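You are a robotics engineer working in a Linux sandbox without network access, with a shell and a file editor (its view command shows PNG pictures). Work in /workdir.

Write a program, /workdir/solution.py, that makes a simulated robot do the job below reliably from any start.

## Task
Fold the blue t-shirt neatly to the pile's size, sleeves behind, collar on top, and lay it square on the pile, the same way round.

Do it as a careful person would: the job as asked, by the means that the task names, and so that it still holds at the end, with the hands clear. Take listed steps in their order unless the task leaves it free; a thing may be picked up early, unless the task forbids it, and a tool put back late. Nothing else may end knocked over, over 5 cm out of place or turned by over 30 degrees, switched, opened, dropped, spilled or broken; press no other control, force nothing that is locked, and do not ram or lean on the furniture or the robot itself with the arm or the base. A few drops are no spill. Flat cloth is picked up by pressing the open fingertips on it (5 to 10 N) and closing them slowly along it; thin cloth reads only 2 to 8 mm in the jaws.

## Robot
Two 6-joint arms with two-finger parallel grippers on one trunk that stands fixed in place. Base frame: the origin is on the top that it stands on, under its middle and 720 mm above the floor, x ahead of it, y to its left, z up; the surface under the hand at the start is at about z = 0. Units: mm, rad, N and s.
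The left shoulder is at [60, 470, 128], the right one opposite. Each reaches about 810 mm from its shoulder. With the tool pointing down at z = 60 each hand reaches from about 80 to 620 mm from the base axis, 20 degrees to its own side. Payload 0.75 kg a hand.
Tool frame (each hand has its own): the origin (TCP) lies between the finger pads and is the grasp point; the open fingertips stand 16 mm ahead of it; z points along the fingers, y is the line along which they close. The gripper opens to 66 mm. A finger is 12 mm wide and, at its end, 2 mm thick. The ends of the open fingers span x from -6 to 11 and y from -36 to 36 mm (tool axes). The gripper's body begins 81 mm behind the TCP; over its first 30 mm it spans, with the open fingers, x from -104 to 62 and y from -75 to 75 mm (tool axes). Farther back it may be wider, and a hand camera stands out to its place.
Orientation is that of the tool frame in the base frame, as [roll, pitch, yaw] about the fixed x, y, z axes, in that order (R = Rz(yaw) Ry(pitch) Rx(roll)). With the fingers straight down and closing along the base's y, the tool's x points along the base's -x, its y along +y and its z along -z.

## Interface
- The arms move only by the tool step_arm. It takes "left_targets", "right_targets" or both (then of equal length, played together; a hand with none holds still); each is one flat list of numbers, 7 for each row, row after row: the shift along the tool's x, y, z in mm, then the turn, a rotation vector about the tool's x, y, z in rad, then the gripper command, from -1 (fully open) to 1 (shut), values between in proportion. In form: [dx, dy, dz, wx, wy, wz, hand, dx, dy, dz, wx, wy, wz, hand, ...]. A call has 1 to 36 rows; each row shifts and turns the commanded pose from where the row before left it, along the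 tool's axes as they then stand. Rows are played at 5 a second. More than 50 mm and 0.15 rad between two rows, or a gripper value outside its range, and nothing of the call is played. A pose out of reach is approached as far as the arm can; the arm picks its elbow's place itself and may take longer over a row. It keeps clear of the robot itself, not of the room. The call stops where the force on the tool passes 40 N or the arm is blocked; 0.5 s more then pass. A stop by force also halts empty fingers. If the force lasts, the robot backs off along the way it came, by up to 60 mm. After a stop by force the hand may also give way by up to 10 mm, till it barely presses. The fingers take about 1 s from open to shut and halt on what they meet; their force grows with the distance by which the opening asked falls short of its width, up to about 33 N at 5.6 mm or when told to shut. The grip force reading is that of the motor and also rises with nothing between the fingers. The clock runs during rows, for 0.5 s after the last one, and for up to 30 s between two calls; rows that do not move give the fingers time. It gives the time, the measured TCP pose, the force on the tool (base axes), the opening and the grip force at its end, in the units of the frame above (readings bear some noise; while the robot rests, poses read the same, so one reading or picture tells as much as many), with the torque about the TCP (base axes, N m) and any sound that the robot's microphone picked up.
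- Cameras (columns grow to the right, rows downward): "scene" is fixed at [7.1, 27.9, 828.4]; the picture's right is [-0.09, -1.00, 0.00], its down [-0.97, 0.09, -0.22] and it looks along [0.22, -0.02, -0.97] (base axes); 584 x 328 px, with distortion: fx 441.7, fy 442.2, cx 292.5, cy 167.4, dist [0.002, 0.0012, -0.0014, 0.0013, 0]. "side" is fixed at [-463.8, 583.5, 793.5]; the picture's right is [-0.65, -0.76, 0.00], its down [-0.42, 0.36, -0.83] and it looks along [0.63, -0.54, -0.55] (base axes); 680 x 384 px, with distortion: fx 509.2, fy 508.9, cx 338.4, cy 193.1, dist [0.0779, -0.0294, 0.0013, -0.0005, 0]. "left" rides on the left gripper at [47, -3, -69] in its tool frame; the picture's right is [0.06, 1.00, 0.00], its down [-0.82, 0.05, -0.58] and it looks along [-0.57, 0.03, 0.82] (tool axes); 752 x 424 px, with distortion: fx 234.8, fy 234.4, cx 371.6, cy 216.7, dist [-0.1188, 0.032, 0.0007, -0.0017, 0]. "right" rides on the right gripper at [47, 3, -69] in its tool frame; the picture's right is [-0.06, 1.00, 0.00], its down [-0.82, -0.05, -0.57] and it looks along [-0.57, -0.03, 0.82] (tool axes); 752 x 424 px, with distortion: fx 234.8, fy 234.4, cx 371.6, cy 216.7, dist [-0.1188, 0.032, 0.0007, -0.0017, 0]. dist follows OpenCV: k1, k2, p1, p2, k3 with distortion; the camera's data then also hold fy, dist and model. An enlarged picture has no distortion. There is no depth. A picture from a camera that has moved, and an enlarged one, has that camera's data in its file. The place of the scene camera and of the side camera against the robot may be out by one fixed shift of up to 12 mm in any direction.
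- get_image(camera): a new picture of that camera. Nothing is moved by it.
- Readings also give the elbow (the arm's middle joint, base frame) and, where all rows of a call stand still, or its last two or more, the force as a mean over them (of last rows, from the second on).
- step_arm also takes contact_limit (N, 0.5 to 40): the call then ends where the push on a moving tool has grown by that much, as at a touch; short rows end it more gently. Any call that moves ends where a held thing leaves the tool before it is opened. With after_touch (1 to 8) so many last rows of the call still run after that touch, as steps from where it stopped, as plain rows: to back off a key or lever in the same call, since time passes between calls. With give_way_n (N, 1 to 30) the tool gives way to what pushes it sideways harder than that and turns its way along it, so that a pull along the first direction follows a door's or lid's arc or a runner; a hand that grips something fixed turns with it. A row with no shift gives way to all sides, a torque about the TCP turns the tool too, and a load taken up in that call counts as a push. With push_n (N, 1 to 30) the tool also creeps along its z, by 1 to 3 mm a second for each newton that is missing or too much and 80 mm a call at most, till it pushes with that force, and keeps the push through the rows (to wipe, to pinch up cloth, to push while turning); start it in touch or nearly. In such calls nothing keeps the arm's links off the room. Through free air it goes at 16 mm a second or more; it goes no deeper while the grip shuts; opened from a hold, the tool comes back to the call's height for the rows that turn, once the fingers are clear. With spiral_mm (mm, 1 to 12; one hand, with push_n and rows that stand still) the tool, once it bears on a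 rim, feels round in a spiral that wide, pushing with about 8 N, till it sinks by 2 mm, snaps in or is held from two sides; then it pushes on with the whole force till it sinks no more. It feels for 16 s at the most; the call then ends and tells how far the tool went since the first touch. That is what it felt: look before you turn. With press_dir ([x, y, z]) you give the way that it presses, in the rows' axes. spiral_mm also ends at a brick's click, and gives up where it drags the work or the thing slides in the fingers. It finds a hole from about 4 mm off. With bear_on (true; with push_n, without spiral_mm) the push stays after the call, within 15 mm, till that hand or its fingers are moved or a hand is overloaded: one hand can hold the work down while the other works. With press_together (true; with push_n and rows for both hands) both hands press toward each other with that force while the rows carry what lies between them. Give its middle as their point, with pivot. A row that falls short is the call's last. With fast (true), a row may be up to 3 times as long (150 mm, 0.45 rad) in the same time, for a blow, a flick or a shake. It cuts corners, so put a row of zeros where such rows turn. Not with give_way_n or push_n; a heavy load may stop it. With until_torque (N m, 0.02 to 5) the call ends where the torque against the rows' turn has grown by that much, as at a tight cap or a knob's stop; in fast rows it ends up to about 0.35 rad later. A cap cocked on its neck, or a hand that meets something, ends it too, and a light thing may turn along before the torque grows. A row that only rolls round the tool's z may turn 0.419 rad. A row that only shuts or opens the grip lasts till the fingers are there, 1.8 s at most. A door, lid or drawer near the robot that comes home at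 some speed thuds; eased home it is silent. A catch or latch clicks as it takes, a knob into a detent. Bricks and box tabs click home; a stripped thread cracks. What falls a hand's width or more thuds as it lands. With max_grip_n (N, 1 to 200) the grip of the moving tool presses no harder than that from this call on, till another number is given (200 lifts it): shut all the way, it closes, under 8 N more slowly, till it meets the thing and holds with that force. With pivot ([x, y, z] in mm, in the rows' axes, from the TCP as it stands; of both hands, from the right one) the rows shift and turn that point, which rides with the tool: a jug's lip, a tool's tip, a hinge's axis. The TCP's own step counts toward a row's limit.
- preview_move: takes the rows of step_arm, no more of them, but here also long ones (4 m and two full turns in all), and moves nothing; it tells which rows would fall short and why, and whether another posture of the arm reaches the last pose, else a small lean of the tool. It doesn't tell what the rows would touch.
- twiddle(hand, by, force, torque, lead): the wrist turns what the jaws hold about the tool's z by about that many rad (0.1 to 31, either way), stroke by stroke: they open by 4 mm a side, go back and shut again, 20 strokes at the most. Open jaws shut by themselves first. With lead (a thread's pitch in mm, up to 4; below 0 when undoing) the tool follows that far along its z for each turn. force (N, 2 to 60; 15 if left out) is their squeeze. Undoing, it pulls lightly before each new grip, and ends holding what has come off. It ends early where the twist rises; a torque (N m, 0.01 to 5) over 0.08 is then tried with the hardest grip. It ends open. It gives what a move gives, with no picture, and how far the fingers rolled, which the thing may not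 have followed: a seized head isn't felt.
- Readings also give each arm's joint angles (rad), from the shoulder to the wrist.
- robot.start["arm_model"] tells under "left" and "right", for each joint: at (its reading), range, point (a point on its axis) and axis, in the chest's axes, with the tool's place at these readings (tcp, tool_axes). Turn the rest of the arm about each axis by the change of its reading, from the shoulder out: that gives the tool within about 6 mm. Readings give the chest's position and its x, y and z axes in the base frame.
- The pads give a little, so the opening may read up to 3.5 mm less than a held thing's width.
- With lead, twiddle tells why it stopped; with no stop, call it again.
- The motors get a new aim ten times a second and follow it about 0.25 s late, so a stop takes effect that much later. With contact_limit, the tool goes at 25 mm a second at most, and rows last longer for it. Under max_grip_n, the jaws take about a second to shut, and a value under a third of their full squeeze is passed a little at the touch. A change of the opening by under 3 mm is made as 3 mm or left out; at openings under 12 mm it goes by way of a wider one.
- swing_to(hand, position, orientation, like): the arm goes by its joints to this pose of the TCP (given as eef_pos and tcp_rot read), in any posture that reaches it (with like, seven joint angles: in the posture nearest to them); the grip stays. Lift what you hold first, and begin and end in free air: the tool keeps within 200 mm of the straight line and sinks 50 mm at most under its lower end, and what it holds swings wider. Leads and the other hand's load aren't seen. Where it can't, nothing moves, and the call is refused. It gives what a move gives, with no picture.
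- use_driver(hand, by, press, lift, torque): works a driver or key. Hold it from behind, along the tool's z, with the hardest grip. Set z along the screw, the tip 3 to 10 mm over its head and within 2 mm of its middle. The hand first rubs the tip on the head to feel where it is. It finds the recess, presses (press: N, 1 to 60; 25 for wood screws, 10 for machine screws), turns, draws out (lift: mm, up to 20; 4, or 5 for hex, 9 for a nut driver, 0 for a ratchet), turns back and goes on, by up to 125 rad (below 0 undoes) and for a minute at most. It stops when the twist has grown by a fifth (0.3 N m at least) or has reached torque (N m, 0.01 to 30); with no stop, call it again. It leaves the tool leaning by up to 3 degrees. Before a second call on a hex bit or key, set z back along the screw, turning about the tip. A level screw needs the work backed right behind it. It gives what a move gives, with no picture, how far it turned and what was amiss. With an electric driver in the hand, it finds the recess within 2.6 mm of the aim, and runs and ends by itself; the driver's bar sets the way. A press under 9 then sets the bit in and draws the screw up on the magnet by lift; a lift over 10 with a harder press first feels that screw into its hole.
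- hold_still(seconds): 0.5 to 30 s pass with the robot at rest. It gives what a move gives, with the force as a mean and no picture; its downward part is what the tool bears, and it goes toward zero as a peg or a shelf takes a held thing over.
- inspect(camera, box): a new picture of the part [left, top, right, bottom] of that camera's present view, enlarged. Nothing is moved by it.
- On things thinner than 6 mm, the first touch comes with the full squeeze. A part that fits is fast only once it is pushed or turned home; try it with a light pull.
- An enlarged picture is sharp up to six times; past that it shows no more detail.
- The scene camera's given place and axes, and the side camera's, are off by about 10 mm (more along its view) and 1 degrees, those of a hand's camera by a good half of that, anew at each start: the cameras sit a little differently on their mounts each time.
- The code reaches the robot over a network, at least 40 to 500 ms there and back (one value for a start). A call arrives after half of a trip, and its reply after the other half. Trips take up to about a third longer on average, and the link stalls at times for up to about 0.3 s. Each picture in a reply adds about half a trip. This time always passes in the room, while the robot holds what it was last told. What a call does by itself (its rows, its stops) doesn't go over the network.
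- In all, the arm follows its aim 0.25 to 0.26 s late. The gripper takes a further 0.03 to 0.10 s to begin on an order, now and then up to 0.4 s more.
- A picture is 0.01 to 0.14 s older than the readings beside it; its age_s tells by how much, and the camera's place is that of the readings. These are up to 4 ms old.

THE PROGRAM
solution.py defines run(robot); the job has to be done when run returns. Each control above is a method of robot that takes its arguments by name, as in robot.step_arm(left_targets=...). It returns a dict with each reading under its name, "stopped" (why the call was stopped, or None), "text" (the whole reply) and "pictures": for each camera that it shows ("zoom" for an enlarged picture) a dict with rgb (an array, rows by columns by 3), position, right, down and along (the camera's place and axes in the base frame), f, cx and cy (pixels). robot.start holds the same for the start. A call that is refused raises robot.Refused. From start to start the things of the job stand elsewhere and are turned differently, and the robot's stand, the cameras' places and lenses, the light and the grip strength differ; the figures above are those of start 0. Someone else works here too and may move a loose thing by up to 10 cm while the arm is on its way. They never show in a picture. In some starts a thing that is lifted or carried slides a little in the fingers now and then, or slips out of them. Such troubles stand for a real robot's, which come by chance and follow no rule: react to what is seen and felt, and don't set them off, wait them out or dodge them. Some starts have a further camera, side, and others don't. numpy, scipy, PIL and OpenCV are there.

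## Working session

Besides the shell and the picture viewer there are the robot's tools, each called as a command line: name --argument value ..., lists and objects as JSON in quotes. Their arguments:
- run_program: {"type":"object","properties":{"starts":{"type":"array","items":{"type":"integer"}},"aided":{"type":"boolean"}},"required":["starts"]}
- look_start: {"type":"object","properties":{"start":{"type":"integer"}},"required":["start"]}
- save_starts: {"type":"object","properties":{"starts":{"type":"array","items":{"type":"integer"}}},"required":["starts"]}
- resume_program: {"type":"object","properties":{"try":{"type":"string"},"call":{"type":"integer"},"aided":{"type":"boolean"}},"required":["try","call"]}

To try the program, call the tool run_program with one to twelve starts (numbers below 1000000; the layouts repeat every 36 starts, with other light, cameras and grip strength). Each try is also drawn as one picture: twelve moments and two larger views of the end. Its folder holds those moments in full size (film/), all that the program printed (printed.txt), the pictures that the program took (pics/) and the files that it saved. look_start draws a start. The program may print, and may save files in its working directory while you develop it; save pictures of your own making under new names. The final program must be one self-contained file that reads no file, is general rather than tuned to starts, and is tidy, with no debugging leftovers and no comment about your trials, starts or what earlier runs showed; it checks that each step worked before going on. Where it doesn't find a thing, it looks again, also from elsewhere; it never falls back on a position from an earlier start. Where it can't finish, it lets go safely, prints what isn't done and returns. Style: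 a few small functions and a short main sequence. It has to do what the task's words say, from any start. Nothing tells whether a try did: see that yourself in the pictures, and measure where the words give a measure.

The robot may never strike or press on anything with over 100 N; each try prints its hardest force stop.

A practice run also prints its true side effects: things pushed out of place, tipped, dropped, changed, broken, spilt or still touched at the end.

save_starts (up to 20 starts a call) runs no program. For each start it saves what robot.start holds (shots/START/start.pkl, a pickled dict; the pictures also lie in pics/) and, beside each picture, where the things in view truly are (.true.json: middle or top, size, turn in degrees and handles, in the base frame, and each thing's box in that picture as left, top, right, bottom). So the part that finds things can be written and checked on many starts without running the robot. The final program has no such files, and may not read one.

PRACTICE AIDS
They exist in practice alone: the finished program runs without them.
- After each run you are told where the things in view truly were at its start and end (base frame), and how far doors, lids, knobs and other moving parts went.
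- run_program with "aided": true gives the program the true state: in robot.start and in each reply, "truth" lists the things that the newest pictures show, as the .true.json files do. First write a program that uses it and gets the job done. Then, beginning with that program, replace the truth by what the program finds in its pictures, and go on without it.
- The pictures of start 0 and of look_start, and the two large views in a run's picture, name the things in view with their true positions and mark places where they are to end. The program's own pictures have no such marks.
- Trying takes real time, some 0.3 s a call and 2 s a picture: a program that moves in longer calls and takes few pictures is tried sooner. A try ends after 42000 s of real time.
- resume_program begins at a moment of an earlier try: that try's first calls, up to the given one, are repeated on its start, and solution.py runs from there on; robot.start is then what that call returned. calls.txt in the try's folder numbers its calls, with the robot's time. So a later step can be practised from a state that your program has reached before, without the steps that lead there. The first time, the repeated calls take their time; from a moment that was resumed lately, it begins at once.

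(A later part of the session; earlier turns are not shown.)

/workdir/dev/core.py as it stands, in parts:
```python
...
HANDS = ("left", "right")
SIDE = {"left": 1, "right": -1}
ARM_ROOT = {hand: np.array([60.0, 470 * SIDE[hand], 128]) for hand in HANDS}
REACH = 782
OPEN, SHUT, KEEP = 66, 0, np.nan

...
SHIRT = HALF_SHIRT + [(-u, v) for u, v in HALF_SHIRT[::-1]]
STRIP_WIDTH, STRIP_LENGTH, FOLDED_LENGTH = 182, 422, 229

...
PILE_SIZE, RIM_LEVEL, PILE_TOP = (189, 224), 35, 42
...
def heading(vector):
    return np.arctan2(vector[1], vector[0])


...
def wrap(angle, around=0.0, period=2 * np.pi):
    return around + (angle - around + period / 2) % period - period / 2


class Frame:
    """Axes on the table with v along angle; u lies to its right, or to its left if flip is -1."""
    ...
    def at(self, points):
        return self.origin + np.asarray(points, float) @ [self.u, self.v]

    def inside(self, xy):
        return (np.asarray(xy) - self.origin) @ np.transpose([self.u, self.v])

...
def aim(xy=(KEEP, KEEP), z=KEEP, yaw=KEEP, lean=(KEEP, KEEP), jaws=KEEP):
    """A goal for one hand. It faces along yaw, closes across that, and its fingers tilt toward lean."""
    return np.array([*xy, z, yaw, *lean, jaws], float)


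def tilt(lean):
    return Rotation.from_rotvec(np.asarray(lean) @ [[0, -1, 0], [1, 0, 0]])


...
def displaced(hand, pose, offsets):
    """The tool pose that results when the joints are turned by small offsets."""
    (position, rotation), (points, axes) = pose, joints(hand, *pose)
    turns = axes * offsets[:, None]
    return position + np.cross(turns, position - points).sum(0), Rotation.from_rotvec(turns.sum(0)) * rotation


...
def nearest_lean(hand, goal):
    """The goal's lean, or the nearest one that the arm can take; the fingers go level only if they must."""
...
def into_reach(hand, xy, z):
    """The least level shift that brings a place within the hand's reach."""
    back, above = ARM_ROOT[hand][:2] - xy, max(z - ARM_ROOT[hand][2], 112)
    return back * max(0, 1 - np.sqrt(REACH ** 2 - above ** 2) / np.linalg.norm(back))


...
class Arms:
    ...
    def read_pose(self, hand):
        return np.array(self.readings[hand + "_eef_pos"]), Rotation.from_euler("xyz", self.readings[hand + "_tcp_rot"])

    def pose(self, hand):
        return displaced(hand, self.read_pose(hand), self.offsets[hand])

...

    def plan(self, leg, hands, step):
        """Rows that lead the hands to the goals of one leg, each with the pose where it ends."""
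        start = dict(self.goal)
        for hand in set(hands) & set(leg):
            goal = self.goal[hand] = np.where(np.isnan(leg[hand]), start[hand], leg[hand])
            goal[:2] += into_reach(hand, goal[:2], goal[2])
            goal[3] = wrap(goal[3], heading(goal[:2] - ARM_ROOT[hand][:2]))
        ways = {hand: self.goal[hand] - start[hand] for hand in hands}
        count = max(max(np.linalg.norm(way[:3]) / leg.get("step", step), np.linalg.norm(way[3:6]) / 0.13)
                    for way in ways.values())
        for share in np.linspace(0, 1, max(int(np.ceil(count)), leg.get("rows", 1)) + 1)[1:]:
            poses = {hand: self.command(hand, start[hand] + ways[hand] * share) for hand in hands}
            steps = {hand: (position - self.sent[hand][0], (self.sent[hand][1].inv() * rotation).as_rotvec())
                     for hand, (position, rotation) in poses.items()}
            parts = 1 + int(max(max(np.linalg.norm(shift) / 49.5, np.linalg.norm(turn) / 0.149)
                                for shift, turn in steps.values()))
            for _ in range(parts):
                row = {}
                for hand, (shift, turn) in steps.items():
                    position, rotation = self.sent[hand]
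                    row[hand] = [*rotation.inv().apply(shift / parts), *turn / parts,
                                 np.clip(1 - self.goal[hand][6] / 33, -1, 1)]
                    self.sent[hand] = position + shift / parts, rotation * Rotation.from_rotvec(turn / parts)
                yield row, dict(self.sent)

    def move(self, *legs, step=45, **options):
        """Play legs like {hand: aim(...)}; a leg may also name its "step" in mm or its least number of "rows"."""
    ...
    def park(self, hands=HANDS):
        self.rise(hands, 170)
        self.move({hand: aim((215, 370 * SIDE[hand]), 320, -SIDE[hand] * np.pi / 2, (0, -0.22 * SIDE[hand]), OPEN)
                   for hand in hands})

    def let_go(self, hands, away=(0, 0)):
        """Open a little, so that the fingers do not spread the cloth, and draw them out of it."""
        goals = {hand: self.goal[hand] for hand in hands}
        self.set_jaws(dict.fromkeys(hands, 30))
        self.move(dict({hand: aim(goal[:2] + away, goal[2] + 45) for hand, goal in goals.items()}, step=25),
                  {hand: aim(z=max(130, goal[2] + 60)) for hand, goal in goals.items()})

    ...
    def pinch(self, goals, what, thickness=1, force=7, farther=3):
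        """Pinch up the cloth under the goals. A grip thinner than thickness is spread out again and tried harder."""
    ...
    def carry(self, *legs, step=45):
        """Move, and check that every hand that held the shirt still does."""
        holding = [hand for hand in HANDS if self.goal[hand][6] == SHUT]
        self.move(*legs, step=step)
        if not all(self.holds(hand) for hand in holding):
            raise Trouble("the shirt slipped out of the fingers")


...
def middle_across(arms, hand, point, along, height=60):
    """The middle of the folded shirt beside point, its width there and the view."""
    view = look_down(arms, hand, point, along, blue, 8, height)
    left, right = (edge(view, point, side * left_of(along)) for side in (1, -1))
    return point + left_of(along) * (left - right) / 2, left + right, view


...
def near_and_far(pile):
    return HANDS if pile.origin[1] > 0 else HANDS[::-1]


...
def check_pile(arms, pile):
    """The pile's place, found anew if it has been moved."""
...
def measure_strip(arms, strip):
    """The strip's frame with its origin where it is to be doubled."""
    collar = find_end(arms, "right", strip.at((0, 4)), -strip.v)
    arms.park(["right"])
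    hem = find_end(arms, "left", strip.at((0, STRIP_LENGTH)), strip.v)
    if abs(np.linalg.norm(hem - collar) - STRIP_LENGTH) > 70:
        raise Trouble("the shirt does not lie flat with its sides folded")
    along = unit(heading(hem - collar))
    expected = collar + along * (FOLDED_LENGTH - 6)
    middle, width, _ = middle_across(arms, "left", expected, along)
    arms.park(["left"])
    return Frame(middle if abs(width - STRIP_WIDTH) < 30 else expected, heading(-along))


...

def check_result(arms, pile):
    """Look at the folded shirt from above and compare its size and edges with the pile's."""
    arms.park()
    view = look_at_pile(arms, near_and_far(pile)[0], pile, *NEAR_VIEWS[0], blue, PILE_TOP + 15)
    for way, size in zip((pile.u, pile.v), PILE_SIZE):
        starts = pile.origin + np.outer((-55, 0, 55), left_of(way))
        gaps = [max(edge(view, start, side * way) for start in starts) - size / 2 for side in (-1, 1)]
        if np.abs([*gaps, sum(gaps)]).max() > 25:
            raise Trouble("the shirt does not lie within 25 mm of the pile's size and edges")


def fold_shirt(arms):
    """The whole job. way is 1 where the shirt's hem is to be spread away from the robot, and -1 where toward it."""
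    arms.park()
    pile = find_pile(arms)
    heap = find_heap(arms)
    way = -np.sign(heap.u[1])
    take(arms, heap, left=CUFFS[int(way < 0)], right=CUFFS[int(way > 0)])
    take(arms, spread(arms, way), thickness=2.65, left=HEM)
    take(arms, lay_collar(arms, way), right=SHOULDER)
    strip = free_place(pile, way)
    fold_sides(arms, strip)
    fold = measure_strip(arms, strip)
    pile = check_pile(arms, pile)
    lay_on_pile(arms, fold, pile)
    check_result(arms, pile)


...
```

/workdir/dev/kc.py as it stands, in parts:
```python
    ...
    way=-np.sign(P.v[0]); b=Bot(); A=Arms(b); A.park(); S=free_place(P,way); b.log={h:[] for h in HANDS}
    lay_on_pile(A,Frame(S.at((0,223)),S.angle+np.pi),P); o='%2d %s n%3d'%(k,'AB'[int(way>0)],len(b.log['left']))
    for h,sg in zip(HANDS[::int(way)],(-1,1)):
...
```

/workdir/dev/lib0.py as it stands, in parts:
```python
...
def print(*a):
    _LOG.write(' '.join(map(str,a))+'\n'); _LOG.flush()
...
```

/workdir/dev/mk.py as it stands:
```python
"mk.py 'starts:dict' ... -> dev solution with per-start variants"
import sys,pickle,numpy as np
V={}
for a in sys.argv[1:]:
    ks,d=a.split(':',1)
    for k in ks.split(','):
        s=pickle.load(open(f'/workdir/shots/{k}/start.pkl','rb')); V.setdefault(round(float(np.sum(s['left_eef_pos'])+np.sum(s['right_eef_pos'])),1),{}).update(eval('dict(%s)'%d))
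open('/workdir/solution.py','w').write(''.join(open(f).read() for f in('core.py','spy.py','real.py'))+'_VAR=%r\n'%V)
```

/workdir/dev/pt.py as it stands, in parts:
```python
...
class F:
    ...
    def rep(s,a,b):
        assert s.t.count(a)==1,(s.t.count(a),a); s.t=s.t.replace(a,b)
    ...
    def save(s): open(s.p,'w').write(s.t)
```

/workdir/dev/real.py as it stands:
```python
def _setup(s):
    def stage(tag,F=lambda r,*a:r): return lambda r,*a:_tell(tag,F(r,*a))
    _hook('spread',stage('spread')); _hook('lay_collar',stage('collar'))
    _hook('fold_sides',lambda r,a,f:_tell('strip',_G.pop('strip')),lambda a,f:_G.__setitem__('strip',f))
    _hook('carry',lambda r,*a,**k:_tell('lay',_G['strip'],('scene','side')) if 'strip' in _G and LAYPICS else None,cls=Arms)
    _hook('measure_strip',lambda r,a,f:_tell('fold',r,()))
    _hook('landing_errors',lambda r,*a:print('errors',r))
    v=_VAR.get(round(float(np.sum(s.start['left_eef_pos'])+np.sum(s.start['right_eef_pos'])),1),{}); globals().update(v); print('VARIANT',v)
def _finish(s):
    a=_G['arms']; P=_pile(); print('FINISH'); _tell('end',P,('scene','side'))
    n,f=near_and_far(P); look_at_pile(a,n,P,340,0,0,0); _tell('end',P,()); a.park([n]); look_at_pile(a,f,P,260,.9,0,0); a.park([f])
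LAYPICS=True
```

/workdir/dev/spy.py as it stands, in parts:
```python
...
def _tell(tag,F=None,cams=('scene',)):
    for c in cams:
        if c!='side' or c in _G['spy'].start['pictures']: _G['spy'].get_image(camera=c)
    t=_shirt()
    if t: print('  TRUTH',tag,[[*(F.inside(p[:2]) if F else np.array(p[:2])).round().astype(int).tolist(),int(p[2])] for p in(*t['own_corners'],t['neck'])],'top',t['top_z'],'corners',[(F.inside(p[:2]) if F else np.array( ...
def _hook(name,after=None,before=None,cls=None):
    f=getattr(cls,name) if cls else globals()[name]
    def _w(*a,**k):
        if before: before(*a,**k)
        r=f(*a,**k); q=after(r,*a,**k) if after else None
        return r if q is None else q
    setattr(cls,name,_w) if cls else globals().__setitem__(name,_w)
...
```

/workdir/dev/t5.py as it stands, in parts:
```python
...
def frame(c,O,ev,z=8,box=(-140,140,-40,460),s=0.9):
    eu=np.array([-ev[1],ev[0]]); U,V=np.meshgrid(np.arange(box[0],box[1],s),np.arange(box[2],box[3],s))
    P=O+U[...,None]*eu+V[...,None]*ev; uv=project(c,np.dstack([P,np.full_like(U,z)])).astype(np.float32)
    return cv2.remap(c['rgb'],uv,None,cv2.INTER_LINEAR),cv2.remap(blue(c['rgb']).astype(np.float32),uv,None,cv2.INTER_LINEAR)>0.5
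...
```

```bash
cd /workdir/dev; cat pt.py; cat > /tmp/p.py <<'E'
from pt import F
f=F('core.py')
f.rep('''    def plan(self, leg, hands, step):''','''    def true_up_together(self):
        """Make the next move good what both hands have trailed, except along the cloth that they hold between them."""
        gaps = {hand: displaced(hand, self.read_pose(hand), self.lead[hand])[0] - self.sent[hand][0] for hand in HANDS}
        between = self.sent["left"][0] - self.sent["right"][0]
        pull = between * (between @ (gaps["left"] - gaps["right"])) / (2 * between @ between)
        for hand in HANDS:
            self.sent[hand] = self.sent[hand][0] + gaps[hand] - SIDE[hand] * pull, self.sent[hand][1]

    def plan(self, leg, hands, step):''')
f.rep('''    """The strip's frame with its origin where it is to be doubled."""''','''    """The strip's frame, with its origin where it is to be doubled, and its width there."""''')
f.between('''    expected = collar + along * (FOLDED_LENGTH - 6)''','''def check_result(''','''    expected = collar + along * (FOLDED_LENGTH - 2)
    middle, width, _ = middle_across(arms, "left", expected, along)
    arms.park(["left"])
    if abs(width - STRIP_WIDTH) > 30:
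        middle, width = expected, STRIP_WIDTH
    return Frame(middle, heading(-along)), width


def astride(frame, holds, v, z, lifted=0.0, jaws=KEEP, **pace):
    """Goals for both hands, facing each other across the v axis of frame and shifted together into reach.
    holds has each hand's place for its fingertips and its lean; the second leans more if it has to make room.
    As the strip is lifted (0 to 1), both lean farther inward, which keeps its sides from swinging open."""
    goals, least = {}, 0
    for hand, (place, lean) in holds.items():
        inward = -np.sign(place[0]) * frame.u
        goal = goals[hand] = aim(frame.at(np.add(place, (0, v))), z, heading(inward),
                                 inward * max(lean + 0.2 * lifted, least), jaws)
        taken = nearest_lean(hand, goal)
        goal[:3] += tilt(taken).apply((0, 0, TO_TIPS))
        least = 1.2 - taken @ inward
    shift = sum(into_reach(hand, goal[:2], goal[2]) for hand, goal in goals.items())
    return dict({hand: goal + aim(shift, 0, 0, (0, 0), 0) for hand, goal in goals.items()}, **pace)


def take_strip(arms, fold, width, near, far):
    """Pinch the strip where each side lies under it. Gives the holds as they have come out, drawn a little apart."""
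    half = np.clip(42 + 0.6 * (width - STRIP_WIDTH), 39, 52)
    holds = {far: ((-half, 0), 0.89), near: ((half, 0), 0.31)}
    arms.move(astride(fold, holds, 0, 190), astride(fold, holds, 0, 70))
    arms.pinch(astride(fold, holds, 0, 35, jaws=62), "the strip", thickness=4.4, force=9, farther=-7)
    for hand, side in ((far, -1), (near, 1)):
        position, rotation = arms.pose(hand)
        fingers = rotation.apply([0, 0, 1])
        holds[hand] = (fold.inside((position + TO_TIPS * fingers)[:2]) + (3 * side, 0),
                       np.arctan2(-side * fingers[:2] @ fold.u, -fingers[2]))
    return holds


def lay_on_pile(arms, fold, width, pile):
    """Lift the strip across its middle, so that it hangs doubled, and lay it down from the collar on."""
    holds = take_strip(arms, fold, width, *near_and_far(pile))
    first, last = fold.at((0, 110 if pile.v[0] > 0 else 0)), pile.at((0, 162))
    high, turn = PILE_TOP + FOLDED_LENGTH + 14, wrap(pile.angle - fold.angle)
    arms.carry(astride(fold, holds, 10, 82, step=25),
               *[astride(Frame(first + (last - first) * share, fold.angle + turn * share), holds, 0, high, share)
                 for share in np.linspace(0, 1, 5)], step=30)
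    for v, z, lifted in ((160, 221, 1), (147, 208, 1), (88, 176, 1), (-12, 81, 0.6), (-71, 32, 0), (-90, 18, 0)):
        arms.true_up_together()
        arms.carry(astride(pile, holds, v, PILE_TOP + z, lifted, rows=3), step=25)
    arms.let_go(HANDS, away=-pile.v * 15)


''')
f.rep('''    fold = measure_strip(arms, strip)
    pile = check_pile(arms, pile)
    lay_on_pile(arms, fold, pile)''','''    fold, width = measure_strip(arms, strip)
    pile = check_pile(arms, pile)
    lay_on_pile(arms, fold, width, pile)''')
f.rep('REACH = 782\n','REACH, TO_TIPS = 782, 12\n')
f.rep('STRIP_WIDTH, STRIP_LENGTH, FOLDED_LENGTH = 182, 422, 229','STRIP_WIDTH, STRIP_LENGTH, FOLDED_LENGTH = 178, 422, 229')
f.save()
E
PYTHONPATH=. python3 /tmp/p.py; sed -n '/^def measure_strip/,/^def check_result/p' core.py | head -20; cat ghost.py; grep -n "measure_strip" *.py | grep -v "^core" | cut -c1-160
```

```text
"patch helpers"
class F:
    def __init__(s,p): s.p=p; s.t=open(p).read()
    def rep(s,a,b):
        assert s.t.count(a)==1,(s.t.count(a),a); s.t=s.t.replace(a,b)
    def between(s,a,b,new):
        assert s.t.count(a)==1,(s.t.count(a),a); i=s.t.index(a); j=s.t.index(b,i+1); s.t=s.t[:i]+new+s.t[j:]
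    def save(s): open(s.p,'w').write(s.t)
def measure_strip(arms, strip):
    """The strip's frame, with its origin where it is to be doubled, and its width there."""
    collar = find_end(arms, "right", strip.at((0, 4)), -strip.v)
    arms.park(["right"])
    hem = find_end(arms, "left", strip.at((0, STRIP_LENGTH)), strip.v)
    if abs(np.linalg.norm(hem - collar) - STRIP_LENGTH) > 70:
        raise Trouble("the shirt does not lie flat with its sides folded")
    along = unit(heading(hem - collar))
    expected = collar + along * (FOLDED_LENGTH - 2)
    middle, width, _ = middle_across(arms, "left", expected, along)
    arms.park(["left"])
    if abs(width - STRIP_WIDTH) > 30:
        middle, width = expected, STRIP_WIDTH
    return Frame(middle, heading(-along)), width


def astride(frame, holds, v, z, lifted=0.0, jaws=KEEP, **pace):
    """Goals for both hands, facing each other across the v axis of frame and shifted together into reach.
    holds has each hand's place for its fingertips and its lean; the second leans more if it has to make room.
    As the strip is lifted (0 to 1), both lean farther inward, which keeps its sides from swinging open."""
def _setup(s):
    _G['ghost']=True; Arms.holds=lambda a,h:True
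    def pinch(a,goals,what,*k,**kw):
        T=_shirt()
        if T and 'cuff' in what:
            A,B=np.array(T['own_corners'][2:])[:,:2]; H=Frame(A,heading(B-A)+np.pi/2); print('  CUFFS',*[min((H.inside(g[:2])-c.point for c in CUFFS),key=np.linalg.norm) for g in sorted(goals.values(),key=lambda g:H.inside(g[:2])[0])])
        _G['floor']=105; L={h:levelled(h,g) for h,g in goals.items()}; print('  LEVEL',what,[int(np.degrees(wrap(L[h][3]-goals[h][3]))) for h in L]); a.move({h:np.r_[g[:6],SHUT] for h,g in L.items()})
    Arms.pinch=pinch
    tp=tool_pose
    def floor(h,g):
        g=g.copy()
        if np.abs(_G['P'].inside(g[:2])).max()>125 if 'P' in _G else True: g[2]=max(g[2],_G.get('floor',0))
        return tp(h,g)
    globals()['tool_pose']=floor
    _hook('fit',lambda r,v,o,f,*a:(f,1) if o is SHIRT else None)
    _hook('find_pile',lambda r,*a:_G.__setitem__('P',r))
b1.py:10:    fold=measure_strip(arms,free_place(pile,way)); print('FOLD',fold.origin,fold.angle)
b2.py:10:    fold=measure_strip(arms,free_place(pile,way)); print('FOLD',fold.origin,fold.angle)
b3.py:25:    fold=measure_strip(arms,free_place(pile,way)); print('FOLD',fold.origin,fold.angle)
c1.py:6:        if p[1] in HANDS and any(s in p[0] for s in('measure_strip','home_in','_finish')): out.append((run,k,p))
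real.py:6:    _hook('measure_strip',lambda r,a,f:_tell('fold',r,()))
```

```bash
cd /workdir/dev; cat > /tmp/p.py <<'E'
from pt import F
f=F('core.py')
f.rep('''    return dict({hand: goal + aim(shift, 0, 0, (0, 0), 0) for hand, goal in goals.items()}, **pace)''','''    for goal in goals.values():
        goal[:2] += shift
    return dict(goals, **pace)''')
f.save()
f=F('real.py'); f.rep("_tell('fold',r,())","_tell('fold',r[0],())"); f.rep("    _hook('landing_errors'","    _hook('take_strip',lambda r,*a:print('HOLDS',r))\n    _hook('landing_errors'"); f.save()
f=F('kc.py'); f.rep("S.angle+np.pi),P)","S.angle+np.pi),178,P)"); f.save()
E
PYTHONPATH=. python3 /tmp/p.py; python3 kc.py core.py; awk 'length>120' core.py
```

```text
 0 A n 87 | pitch 0.88 roll -0.23  0.53 d 0.07 yaw d 0.17 r 183 far 596 lean 0.47 0.53 | pitch 0.26 roll -1.04  0.14 d 0.16 yaw d 0.04 r 195 far 596 lean 1.04 1.12 | miss 0
 1 A n 87 | pitch 1.04 roll -0.24  0.53 d 0.06 yaw d 0.18 r 138 far 596 lean 0.47 0.52 | pitch 0.35 roll -1.02  0.77 d 0.18 yaw d 0.05 r 197 far 596 lean 1.05 1.11 | miss 0
 2 A n 85 | pitch 0.96 roll -0.24  0.52 d 0.06 yaw d 0.18 r 113 far 596 lean 0.46 0.52 | pitch 0.23 roll -1.04  0.26 d 0.12 yaw d 0.04 r 197 far 596 lean 1.04 1.16 | miss 0
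 3 A n 85 | pitch 0.88 roll -0.26  0.50 d 0.08 yaw d 0.17 r 104 far 576 lean 0.48 0.52 | pitch 0.17 roll -1.08 -0.03 d 0.28 yaw d 0.07 r 198 far 596 lean 1.07 1.47 | miss 2
 4 B n 90 | pitch 0.78 roll -0.36  0.48 d 0.09 yaw d 0.18 r 111 far 596 lean 0.47 0.52 | pitch 0.28 roll -0.25  0.98 d 0.27 yaw d 0.09 r 195 far 583 lean 0.97 1.10 | miss 0
 5 B n 98 | pitch 0.92 roll -0.55  0.50 d 0.07 yaw d 0.22 r  42 far 596 lean 0.52 0.57 | pitch 0.39 roll -1.08  0.94 d 0.25 yaw d 0.08 r 194 far 596 lean 0.94 1.08 | miss 0
 6 A n 85 | pitch 0.91 roll -0.24  0.51 d 0.06 yaw d 0.18 r 109 far 596 lean 0.47 0.52 | pitch 0.23 roll -1.03  0.37 d 0.14 yaw d 0.04 r 197 far 596 lean 1.04 1.12 | miss 0
 7 A n 86 | pitch 1.05 roll -0.25  0.53 d 0.06 yaw d 0.17 r 142 far 595 lean 0.47 0.51 | pitch 0.43 roll -1.03  0.55 d 0.14 yaw d 0.04 r 198 far 596 lean 1.05 1.16 | miss 0
 8 A n 90 | pitch 1.09 roll -0.24  0.53 d 0.05 yaw d 0.18 r 144 far 596 lean 0.47 0.51 | pitch 0.42 roll -1.02  0.84 d 0.21 yaw d 0.05 r 197 far 595 lean 1.05 1.11 | miss 0
 9 B n 91 | pitch 0.75 roll -0.42  0.51 d 0.09 yaw d 0.17 r 128 far 596 lean 0.49 0.54 | pitch 0.28 roll -0.36  0.98 d 0.30 yaw d 0.09 r 194 far 573 lean 0.94 1.10 | miss 0
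10 B n 90 | pitch 0.92 roll -0.48  0.48 d 0.09 yaw d 0.22 r  49 far 596 lean 0.46 0.51 | pitch 0.34 roll -0.19  1.03 d 0.20 yaw d 0.07 r 196 far 596 lean 1.04 1.12 | miss 0
11 B n 86 | pitch 0.80 roll -0.17  0.48 d 0.07 yaw d 0.16 r 112 far 596 lean 0.48 0.52 | pitch 0.60 roll  0.23  1.08 d 0.10 yaw d 0.07 r 196 far 596 lean 1.05 1.10 | miss 0
12 A n 81 | pitch 0.69 roll -0.37  0.39 d 0.08 yaw d 0.17 r 131 far 595 lean 0.46 0.52 | pitch 0.48 roll -1.14 -0.26 d 0.19 yaw d 0.07 r 198 far 596 lean 1.07 1.30 | miss 0
13 A n 91 | pitch 0.94 roll -0.24  0.53 d 0.06 yaw d 0.17 r 176 far 596 lean 0.46 0.52 | pitch 0.33 roll -1.02  1.03 d 0.30 yaw d 0.06 r 195 far 595 lean 0.99 1.10 | miss 0
14 A n 86 | pitch 0.90 roll -0.25  0.51 d 0.06 yaw d 0.17 r 112 far 594 lean 0.46 0.52 | pitch 0.28 roll -1.03  0.78 d 0.21 yaw d 0.05 r 198 far 596 lean 0.99 1.11 | miss 0
15 A n 81 | pitch 0.84 roll -0.24  0.50 d 0.08 yaw d 0.18 r 109 far 596 lean 0.45 0.52 | pitch 0.31 roll -1.05 -0.13 d 0.15 yaw d 0.05 r 197 far 595 lean 1.08 1.28 | miss 0
16 A n 86 | pitch 0.71 roll -0.24  0.46 d 0.07 yaw d 0.18 r 154 far 596 lean 0.48 0.52 | pitch 0.16 roll -1.13  0.03 d 0.29 yaw d 0.06 r 197 far 595 lean 1.06 1.46 | miss 4
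17 A n 90 | pitch 1.09 roll -0.24  0.53 d 0.05 yaw d 0.17 r 152 far 596 lean 0.46 0.51 | pitch 0.45 roll -0.99  0.92 d 0.23 yaw d 0.05 r 197 far 596 lean 1.04 1.10 | miss 0
18 B n 90 | pitch 0.67 roll -0.26  0.51 d 0.07 yaw d 0.17 r 161 far 596 lean 0.49 0.55 | pitch 0.79 roll  0.23  1.13 d 0.08 yaw d 0.09 r 194 far 594 lean 1.03 1.10 | miss 0
19 A n 86 | pitch 0.74 roll -0.25  0.42 d 0.07 yaw d 0.17 r 128 far 590 lean 0.48 0.52 | pitch 0.16 roll -1.13 -0.08 d 0.34 yaw d 0.07 r 198 far 596 lean 1.06 1.43 | miss 16
20 B n 89 | pitch 0.85 roll -0.42  0.48 d 0.14 yaw d 0.29 r  67 far 596 lean 0.46 0.52 | pitch 0.32 roll  0.23  1.05 d 0.30 yaw d 0.07 r 196 far 596 lean 1.05 1.10 | miss 0
21 A n 85 | pitch 0.72 roll -0.24  0.42 d 0.09 yaw d 0.17 r 159 far 595 lean 0.48 0.52 | pitch 0.16 roll -1.15 -0.05 d 0.31 yaw d 0.07 r 198 far 596 lean 1.15 1.44 | miss 39
22 A n 85 | pitch 0.86 roll -0.24  0.51 d 0.06 yaw d 0.18 r 120 far 596 lean 0.46 0.52 | pitch 0.23 roll -1.02  0.60 d 0.20 yaw d 0.05 r 197 far 595 lean 1.04 1.12 | miss 0
23 A n 80 | pitch 0.72 roll -0.60  0.36 d 0.08 yaw d 0.17 r 104 far 567 lean 0.46 0.52 | pitch 0.38 roll -1.05 -0.26 d 0.18 yaw d 0.05 r 198 far 596 lean 1.06 1.15 | miss 0
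24 A n 80 | pitch 0.76 roll -0.25  0.49 d 0.07 yaw d 0.17 r 116 far 585 lean 0.45 0.52 | pitch 0.30 roll -1.03 -0.01 d 0.16 yaw d 0.05 r 198 far 596 lean 1.07 1.13 | miss 0
25 A n 88 | pitch 0.96 roll -0.26  0.52 d 0.05 yaw d 0.17 r 118 far 572 lean 0.46 0.51 | pitch 0.46 roll -1.02  1.01 d 0.25 yaw d 0.05 r 198 far 596 lean 1.05 1.10 | miss 0
26 B n 92 | pitch 0.87 roll -0.49  0.53 d 0.07 yaw d 0.17 r 117 far 596 lean 0.49 0.55 | pitch 0.29 roll -0.37  0.98 d 0.29 yaw d 0.08 r 194 far 573 lean 0.95 1.10 | miss 0
27 B n 87 | pitch 0.81 roll -0.39  0.45 d 0.08 yaw d 0.17 r 128 far 596 lean 0.47 0.52 | pitch 0.54 roll  0.23  1.01 d 0.09 yaw d 0.07 r 195 far 595 lean 1.05 1.10 | miss 0
28 B n 98 | pitch 1.07 roll -0.53  0.45 d 0.07 yaw d 0.16 r 123 far 596 lean 0.47 0.52 | pitch 0.32 roll -0.77  1.01 d 0.22 yaw d 0.06 r 196 far 596 lean 1.08 1.32 | miss 0
29 B n 86 | pitch 0.76 roll -0.45  0.48 d 0.11 yaw d 0.21 r  91 far 596 lean 0.46 0.52 | pitch 0.26 roll  0.06  1.05 d 0.35 yaw d 0.07 r 196 far 596 lean 1.04 1.10 | miss 0
30 B n 97 | pitch 1.02 roll -0.56  0.45 d 0.07 yaw d 0.17 r  81 far 596 lean 0.46 0.52 | pitch 0.32 roll -0.87  0.98 d 0.28 yaw d 0.06 r 195 far 595 lean 1.08 1.30 | miss 0
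31 B n 88 | pitch 0.79 roll -0.34  0.45 d 0.10 yaw d 0.19 r  99 far 596 lean 0.46 0.52 | pitch 0.29 roll -0.09  0.97 d 0.32 yaw d 0.10 r 195 far 591 lean 1.01 1.11 | miss 0
32 B n 95 | pitch 0.76 roll -0.53  0.50 d 0.09 yaw d 0.17 r 113 far 596 lean 0.49 0.55 | pitch 0.26 roll -0.80  0.98 d 0.31 yaw d 0.09 r 194 far 567 lean 0.98 1.11 | miss 0
33 B n 98 | pitch 0.85 roll -0.51  0.45 d 0.16 yaw d 0.31 r  60 far 596 lean 0.47 0.52 | pitch 0.46 roll -0.99  0.97 d 0.25 yaw d 0.08 r 196 far 595 lean 0.78 1.05 | miss 0
34 A n 87 | pitch 0.70 roll -0.31  0.61 d 0.07 yaw d 0.17 r 166 far 596 lean 0.56 0.62 | pitch 0.25 roll -1.01  0.62 d 0.23 yaw d 0.06 r 195 far 596 lean 0.98 1.11 | miss 0
35 A n 89 | pitch 1.05 roll -0.24  0.53 d 0.05 yaw d 0.18 r 155 far 596 lean 0.47 0.51 | pitch 0.38 roll -1.02  0.88 d 0.22 yaw d 0.05 r 197 far 596 lean 1.05 1.11 | miss 0
```

```bash
cd /workdir/dev; sed 's/np.pi),178,P)/np.pi),P)/' kc.py > /tmp/kc9.py; python3 /tmp/kc9.py core_v9.py 3,5,10,16,19,20,21,29,30,33,34; cat core.py spy.py ghost.py > ../solution.py; python3 fake.py 0; tail -3 /tmp/log.txt | cut -c1-300; grep -c CRASH /tmp/log.txt; cp core.py core_v10.py
```

```text
 3 A n 84 | pitch 0.81 roll -0.24  0.48 d 0.11 yaw d 0.21 r  60 far 574 lean 0.48 0.50 | pitch 0.17 roll -1.11  0.03 d 0.37 yaw d 0.07 r 198 far 596 lean 1.12 1.49 | miss 2
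 5 B n101 | pitch 0.95 roll -0.62  0.57 d 0.10 yaw d 0.18 r  43 far 596 lean 0.46 0.50 | pitch 0.41 roll -1.10  0.94 d 0.26 yaw d 0.08 r 195 far 595 lean 0.88 1.07 | miss 0
10 B n 90 | pitch 0.95 roll -0.62  0.44 d 0.13 yaw d 0.24 r  46 far 596 lean 0.43 0.50 | pitch 0.30 roll -0.19  1.02 d 0.21 yaw d 0.07 r 197 far 596 lean 1.04 1.12 | miss 0
16 A n 85 | pitch 0.57 roll -0.23  0.44 d 0.09 yaw d 0.18 r 122 far 595 lean 0.49 0.50 | pitch 0.18 roll -1.17 -0.09 d 0.25 yaw d 0.07 r 198 far 596 lean 1.10 1.47 | miss 4
19 A n 87 | pitch 0.67 roll -0.50  0.40 d 0.10 yaw d 0.17 r 109 far 588 lean 0.50 0.50 | pitch 0.16 roll -1.20 -0.01 d 0.37 yaw d 0.06 r 198 far 596 lean 1.09 1.42 | miss 16
20 B n 87 | pitch 0.86 roll -0.65  0.44 d 0.15 yaw d 0.32 r  62 far 596 lean 0.44 0.50 | pitch 0.31 roll  0.17  1.07 d 0.42 yaw d 0.07 r 197 far 596 lean 1.05 1.10 | miss 0
21 A n 85 | pitch 0.55 roll -0.23  0.41 d 0.09 yaw d 0.17 r 129 far 595 lean 0.50 0.50 | pitch 0.17 roll -1.21 -0.07 d 0.30 yaw d 0.06 r 198 far 596 lean 1.11 1.44 | miss 39
29 B n 86 | pitch 0.74 roll -0.64  0.44 d 0.12 yaw d 0.23 r  86 far 596 lean 0.44 0.50 | pitch 0.27 roll  0.23  1.12 d 0.25 yaw d 0.07 r 197 far 596 lean 1.04 1.13 | miss 0
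30 B n 96 | pitch 1.08 roll -0.57  0.48 d 0.07 yaw d 0.17 r  83 far 596 lean 0.48 0.50 | pitch 0.31 roll -0.99  0.99 d 0.23 yaw d 0.07 r 196 far 595 lean 1.12 1.31 | miss 0
33 B n 98 | pitch 0.87 roll -0.64  0.44 d 0.17 yaw d 0.35 r  58 far 596 lean 0.46 0.50 | pitch 0.38 roll -0.97  0.97 d 0.25 yaw d 0.08 r 196 far 596 lean 0.75 1.03 | miss 0
34 A n 88 | pitch 0.69 roll -0.24  0.55 d 0.08 yaw d 0.17 r 144 far 596 lean 0.45 0.50 | pitch 0.25 roll -1.04  0.76 d 0.19 yaw d 0.06 r 195 far 596 lean 0.98 1.11 | miss 0
    r cmd [ 213. -371.  319.] off [-1.3 -1.9 -0. ] rot [ 0.   0.  -0.1] tilt 13 cross 0 F [2.1, 2.5, 1.8] w 66.0 gf 0
WARN spread/basel:-42 lay_on_pile/windowl:-10
total wall 4
0solution.py:431: RuntimeWarning: invalid value encountered in cast
  cv2.fillPoly(self.clear, [np.int32(tip + finger * (side, 1))], 0)
```

```bash
cd /workdir/dev; python3 mk.py
```

```text
(no output)
```

run_program --starts '[140,141,178,216,149,154,129,111,132,137,123,127]' --aided true

```text
start 140: the program ran to its end; ended at 191 s after 139 calls; force stops 0; side effects: none; picture: runs/034_start140/film.png
truly, at the start (base frame, mm): blue t-shirt middle [210.0, -68.0, 25.0], its own corners (two of the hem, then the upper outer ends) [[246.0, -87.0, 2.0], [213.0, -33.0, 39.0], [204.0, 41.0, 18.0], [247.0, -179.0, 1.0]], the middle of its top edge [99.0, 2.0, 5.0], 22% lying open; folded t-shirt middle [153.0, 180.0, 31.0], turned 81.0 degrees; folded t-shirt middle [143.0, 183.0, 10.0], turned 78.0 degrees
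truly, at the end (base frame, mm): blue t-shirt middle [155.0, 173.0, 55.0], its own corners (two of the hem, then the upper outer ends) [[100.0, 153.0, 50.0], [102.0, 248.0, 52.0], [106.0, 196.0, 43.0], [63.0, 174.0, 47.0]], the middle of its top edge [31.0, 178.0, 36.0], 30% lying open; folded t-shirt middle [153.0, 180.0, 31.0], turned 81.0 degrees; folded t-shirt middle [143.0, 183.0, 10.0], turned 78.0 degrees

start 141: the program ran to its end; ended at 256 s after 143 calls; force stops 0; side effects: none; picture: runs/034_start141/film.png
truly, at the start (base frame, mm): blue t-shirt middle [159.0, -124.0, 25.0], its own corners (two of the hem, then the upper outer ends) [[199.0, -128.0, 2.0], [148.0, -91.0, 38.0], [113.0, -26.0, 16.0], [234.0, -213.0, 1.0]], the middle of its top edge [30.0, -100.0, 5.0], 22% lying open; folded t-shirt middle [81.0, 218.0, 31.0], turned 62.0 degrees
truly, at the end (base frame, mm): blue t-shirt middle [79.0, 211.0, 56.0], its own corners (two of the hem, then the upper outer ends) [[3.0, 219.0, 49.0], [44.0, 276.0, 46.0], [43.0, 233.0, 51.0], [11.0, 274.0, 46.0]], the middle of its top edge [-21.0, 279.0, 37.0], 29% lying open; folded t-shirt middle [81.0, 218.0, 31.0], turned 62.0 degrees; folded t-shirt middle [72.0, 215.0, 10.0], turned 59.0 degrees

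start 178: the program ran to its end; ended at 217 s after 141 calls; force stops 0; side effects: none; picture: runs/034_start178/film.png
truly, at the start (base frame, mm): blue t-shirt middle [190.0, 74.0, 25.0], its own corners (two of the hem, then the upper outer ends) [[153.0, 89.0, 2.0], [192.0, 39.0, 39.0], [209.0, -34.0, 18.0], [143.0, 181.0, 1.0]], the middle of its top edge [308.0, 16.0, 5.0], 22% lying open; folded t-shirt middle [197.0, -167.0, 31.0], turned -76.0 degrees; folded t-shirt middle [207.0, -154.0, 10.0], turned -78.0 degrees
truly, at the end (base frame, mm): blue t-shirt middle [195.0, -168.0, 56.0], its own corners (two of the hem, then the upper outer ends) [[238.0, -113.0, 52.0], [263.0, -166.0, 52.0], [254.0, -129.0, 64.0], [235.0, -134.0, 43.0]], the middle of its top edge [313.0, -144.0, 37.0], 30% lying open; folded t-shirt middle [197.0, -167.0, 31.0], turned -76.0 degrees; folded t-shirt middle [207.0, -154.0, 10.0], turned -78.0 degrees

start 216: the program ran to its end; ended at 198 s after 139 calls; force stops 0; side effects: none; picture: runs/034_start216/film.png
truly, at the start (base frame, mm): blue t-shirt middle [229.0, 65.0, 25.0], its own corners (two of the hem, then the upper outer ends) [[196.0, 89.0, 2.0], [222.0, 31.0, 39.0], [220.0, -44.0, 18.0], [208.0, 180.0, 1.0]], the middle of its top edge [329.0, -20.0, 5.0], 23% lying open; folded t-shirt middle [280.0, -223.0, 31.0], turned -78.0 degrees; folded t-shirt middle [290.0, -211.0, 10.0], turned -81.0 degrees
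truly, at the end (base frame, mm): blue t-shirt middle [279.0, -223.0, 58.0], its own corners (two of the hem, then the upper outer ends) [[333.0, -179.0, 46.0], [336.0, -247.0, 62.0], [349.0, -219.0, 63.0], [344.0, -223.0, 44.0]], the middle of its top edge [397.0, -207.0, 39.0], 30% lying open; folded t-shirt middle [280.0, -223.0, 31.0], turned -78.0 degrees; folded t-shirt middle [290.0, -211.0, 10.0], turned -81.0 degrees

start 149: the program ran to its end; ended at 211 s after 140 calls; force stops 0; side effects: none; picture: runs/034_start149/film.png
truly, at the start (base frame, mm): blue t-shirt middle [161.0, -160.0, 25.0], its own corners (two of the hem, then the upper outer ends) [[201.0, -168.0, 2.0], [153.0, -126.0, 39.0], [122.0, -58.0, 18.0], [229.0, -255.0, 1.0]], the middle of its top edge [34.0, -127.0, 5.0], 23% lying open; folded t-shirt middle [140.0, 219.0, 31.0], turned 62.0 degrees
truly, at the end (base frame, mm): blue t-shirt middle [137.0, 206.0, 57.0], its own corners (two of the hem, then the upper outer ends) [[72.0, 173.0, 56.0], [103.0, 273.0, 53.0], [93.0, 233.0, 43.0], [73.0, 245.0, 43.0]], the middle of its top edge [33.0, 272.0, 37.0], 30% lying open; folded t-shirt middle [140.0, 219.0, 31.0], turned 62.0 degrees; folded t-shirt middle [132.0, 216.0, 10.0], turned 59.0 degrees

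start 154: the program ran to its end; ended at 229 s after 139 calls; force stops 0; side effects: none; picture: runs/034_start154/film.png
truly, at the start (base frame, mm): blue t-shirt middle [193.0, -71.0, 25.0], its own corners (two of the hem, then the upper outer ends) [[223.0, -99.0, 2.0], [204.0, -38.0, 39.0], [212.0, 36.0, 18.0], [203.0, -188.0, 1.0]], the middle of its top edge [102.0, 23.0, 5.0], 23% lying open; folded t-shirt middle [231.0, 267.0, 31.0], turned 85.0 degrees; folded t-shirt middle [221.0, 268.0, 10.0], turned 82.0 degrees
truly, at the end (base frame, mm): blue t-shirt middle [234.0, 265.0, 57.0], its own corners (two of the hem, then the upper outer ends) [[163.0, 228.0, 43.0], [182.0, 296.0, 56.0], [177.0, 267.0, 43.0], [145.0, 282.0, 48.0]], the middle of its top edge [111.0, 280.0, 38.0], 29% lying open; folded t-shirt middle [231.0, 267.0, 31.0], turned 85.0 degrees; folded t-shirt middle [221.0, 268.0, 10.0], turned 82.0 degrees

start 129: the program ran to its end; ended at 206 s after 139 calls; force stops 0; side effects: none; picture: runs/034_start129/film.png
truly, at the start (base frame, mm): blue t-shirt middle [230.0, 61.0, 25.0], its own corners (two of the hem, then the upper outer ends) [[199.0, 87.0, 2.0], [221.0, 27.0, 39.0], [215.0, -48.0, 18.0], [217.0, 177.0, 1.0]], the middle of its top edge [325.0, -30.0, 5.0], 23% lying open; folded t-shirt middle [244.0, -244.0, 31.0], turned -115.0 degrees; folded t-shirt middle [253.0, -239.0, 10.0], turned -118.0 degrees
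truly, at the end (base frame, mm): blue t-shirt middle [242.0, -240.0, 56.0], its own corners (two of the hem, then the upper outer ends) [[330.0, -246.0, 48.0], [265.0, -294.0, 50.0], [283.0, -292.0, 50.0], [291.0, -276.0, 44.0]], the middle of its top edge [353.0, -294.0, 36.0], 31% lying open; folded t-shirt middle [244.0, -244.0, 31.0], turned -115.0 degrees; folded t-shirt middle [253.0, -239.0, 10.0], turned -118.0 degrees

start 111: the program ran to its end; ended at 214 s after 139 calls; force stops 0; side effects: none; picture: runs/034_start111/film.png
truly, at the start (base frame, mm): blue t-shirt middle [216.0, 14.0, 25.0], its own corners (two of the hem, then the upper outer ends) [[185.0, 40.0, 2.0], [207.0, -20.0, 39.0], [200.0, -94.0, 18.0], [203.0, 130.0, 1.0]], the middle of its top edge [310.0, -77.0, 5.0], 22% lying open; folded t-shirt middle [188.0, -274.0, 31.0], turned -100.0 degrees; folded t-shirt middle [198.0, -277.0, 10.0], turned -103.0 degrees
truly, at the end (base frame, mm): blue t-shirt middle [189.0, -278.0, 57.0], its own corners (two of the hem, then the upper outer ends) [[289.0, -253.0, 48.0], [236.0, -343.0, 56.0], [251.0, -297.0, 62.0], [226.0, -283.0, 58.0]], the middle of its top edge [302.0, -302.0, 44.0], 29% lying open; folded t-shirt middle [188.0, -274.0, 31.0], turned -100.0 degrees; folded t-shirt middle [198.0, -277.0, 10.0], turned -103.0 degrees

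start 132: the program ran to its end; ended at 259 s after 143 calls; force stops 0; side effects: none; picture: runs/034_start132/film.png
truly, at the start (base frame, mm): blue t-shirt middle [260.0, 79.0, 25.0], its own corners (two of the hem, then the upper outer ends) [[220.0, 85.0, 2.0], [270.0, 45.0, 39.0], [303.0, -22.0, 18.0], [189.0, 171.0, 1.0]], the middle of its top edge [388.0, 50.0, 5.0], 23% lying open; folded t-shirt middle [144.0, -235.0, 31.0], turned -92.0 degrees; folded t-shirt middle [154.0, -234.0, 10.0], turned -94.0 degrees
truly, at the end (base frame, mm): blue t-shirt middle [142.0, -236.0, 56.0], its own corners (two of the hem, then the upper outer ends) [[213.0, -208.0, 48.0], [189.0, -281.0, 51.0], [218.0, -259.0, 57.0], [195.0, -224.0, 42.0]], the middle of its top edge [263.0, -248.0, 35.0], 29% lying open; folded t-shirt middle [144.0, -235.0, 31.0], turned -92.0 degrees; folded t-shirt middle [154.0, -234.0, 10.0], turned -94.0 degrees

start 137: the program ran to its end; ended at 199 s after 139 calls; force stops 0; side effects: none; picture: runs/034_start137/film.png
truly, at the start (base frame, mm): blue t-shirt middle [203.0, -7.0, 25.0], its own corners (two of the hem, then the upper outer ends) [[240.0, -23.0, 2.0], [202.0, 28.0, 39.0], [186.0, 101.0, 18.0], [249.0, -114.0, 1.0]], the middle of its top edge [86.0, 52.0, 5.0], 23% lying open; folded t-shirt middle [243.0, 286.0, 31.0], turned 114.0 degrees; folded t-shirt middle [235.0, 279.0, 10.0], turned 112.0 degrees
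truly, at the end (base frame, mm): blue t-shirt middle [247.0, 276.0, 60.0], its own corners (two of the hem, then the upper outer ends) [[202.0, 238.0, 46.0], [174.0, 268.0, 55.0], [178.0, 258.0, 71.0], [174.0, 252.0, 62.0]], the middle of its top edge [135.0, 236.0, 36.0], 27% lying open; folded t-shirt middle [243.0, 286.0, 31.0], turned 114.0 degrees; folded t-shirt middle [235.0, 279.0, 10.0], turned 112.0 degrees

start 123: the program ran to its end; ended at 198 s after 141 calls; force stops 0; side effects: none; picture: runs/034_start123/film.png
truly, at the start (base frame, mm): blue t-shirt middle [254.0, 67.0, 25.0], its own corners (two of the hem, then the upper outer ends) [[213.0, 66.0, 2.0], [269.0, 36.0, 39.0], [315.0, -24.0, 18.0], [167.0, 145.0, 1.0]], the middle of its top edge [385.0, 62.0, 5.0], 22% lying open; folded t-shirt middle [186.0, -252.0, 31.0], turned -91.0 degrees; folded t-shirt middle [196.0, -251.0, 10.0], turned -94.0 degrees
truly, at the end (base frame, mm): blue t-shirt middle [186.0, -253.0, 58.0], its own corners (two of the hem, then the upper outer ends) [[242.0, -239.0, 58.0], [259.0, -292.0, 56.0], [255.0, -235.0, 65.0], [235.0, -244.0, 48.0]], the middle of its top edge [303.0, -271.0, 42.0], 27% lying open; folded t-shirt middle [186.0, -252.0, 31.0], turned -91.0 degrees; folded t-shirt middle [196.0, -251.0, 10.0], turned -94.0 degrees

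start 127: the program ran to its end; ended at 188 s after 139 calls; force stops 0; side effects: none; picture: runs/034_start127/film.png
truly, at the start (base frame, mm): blue t-shirt middle [223.0, 117.0, 25.0], its own corners (two of the hem, then the upper outer ends) [[183.0, 114.0, 2.0], [240.0, 86.0, 39.0], [287.0, 28.0, 18.0], [134.0, 192.0, 1.0]], the middle of its top edge [355.0, 116.0, 5.0], 23% lying open; folded t-shirt middle [188.0, -237.0, 31.0], turned -117.0 degrees; folded t-shirt middle [197.0, -233.0, 10.0], turned -120.0 degrees
truly, at the end (base frame, mm): blue t-shirt middle [186.0, -233.0, 57.0], its own corners (two of the hem, then the upper outer ends) [[256.0, -242.0, 49.0], [209.0, -303.0, 46.0], [244.0, -280.0, 68.0], [240.0, -267.0, 65.0]], the middle of its top edge [293.0, -290.0, 39.0], 31% lying open; folded t-shirt middle [188.0, -237.0, 31.0], turned -117.0 degrees; folded t-shirt middle [197.0, -233.0, 10.0], turned -120.0 degrees
```

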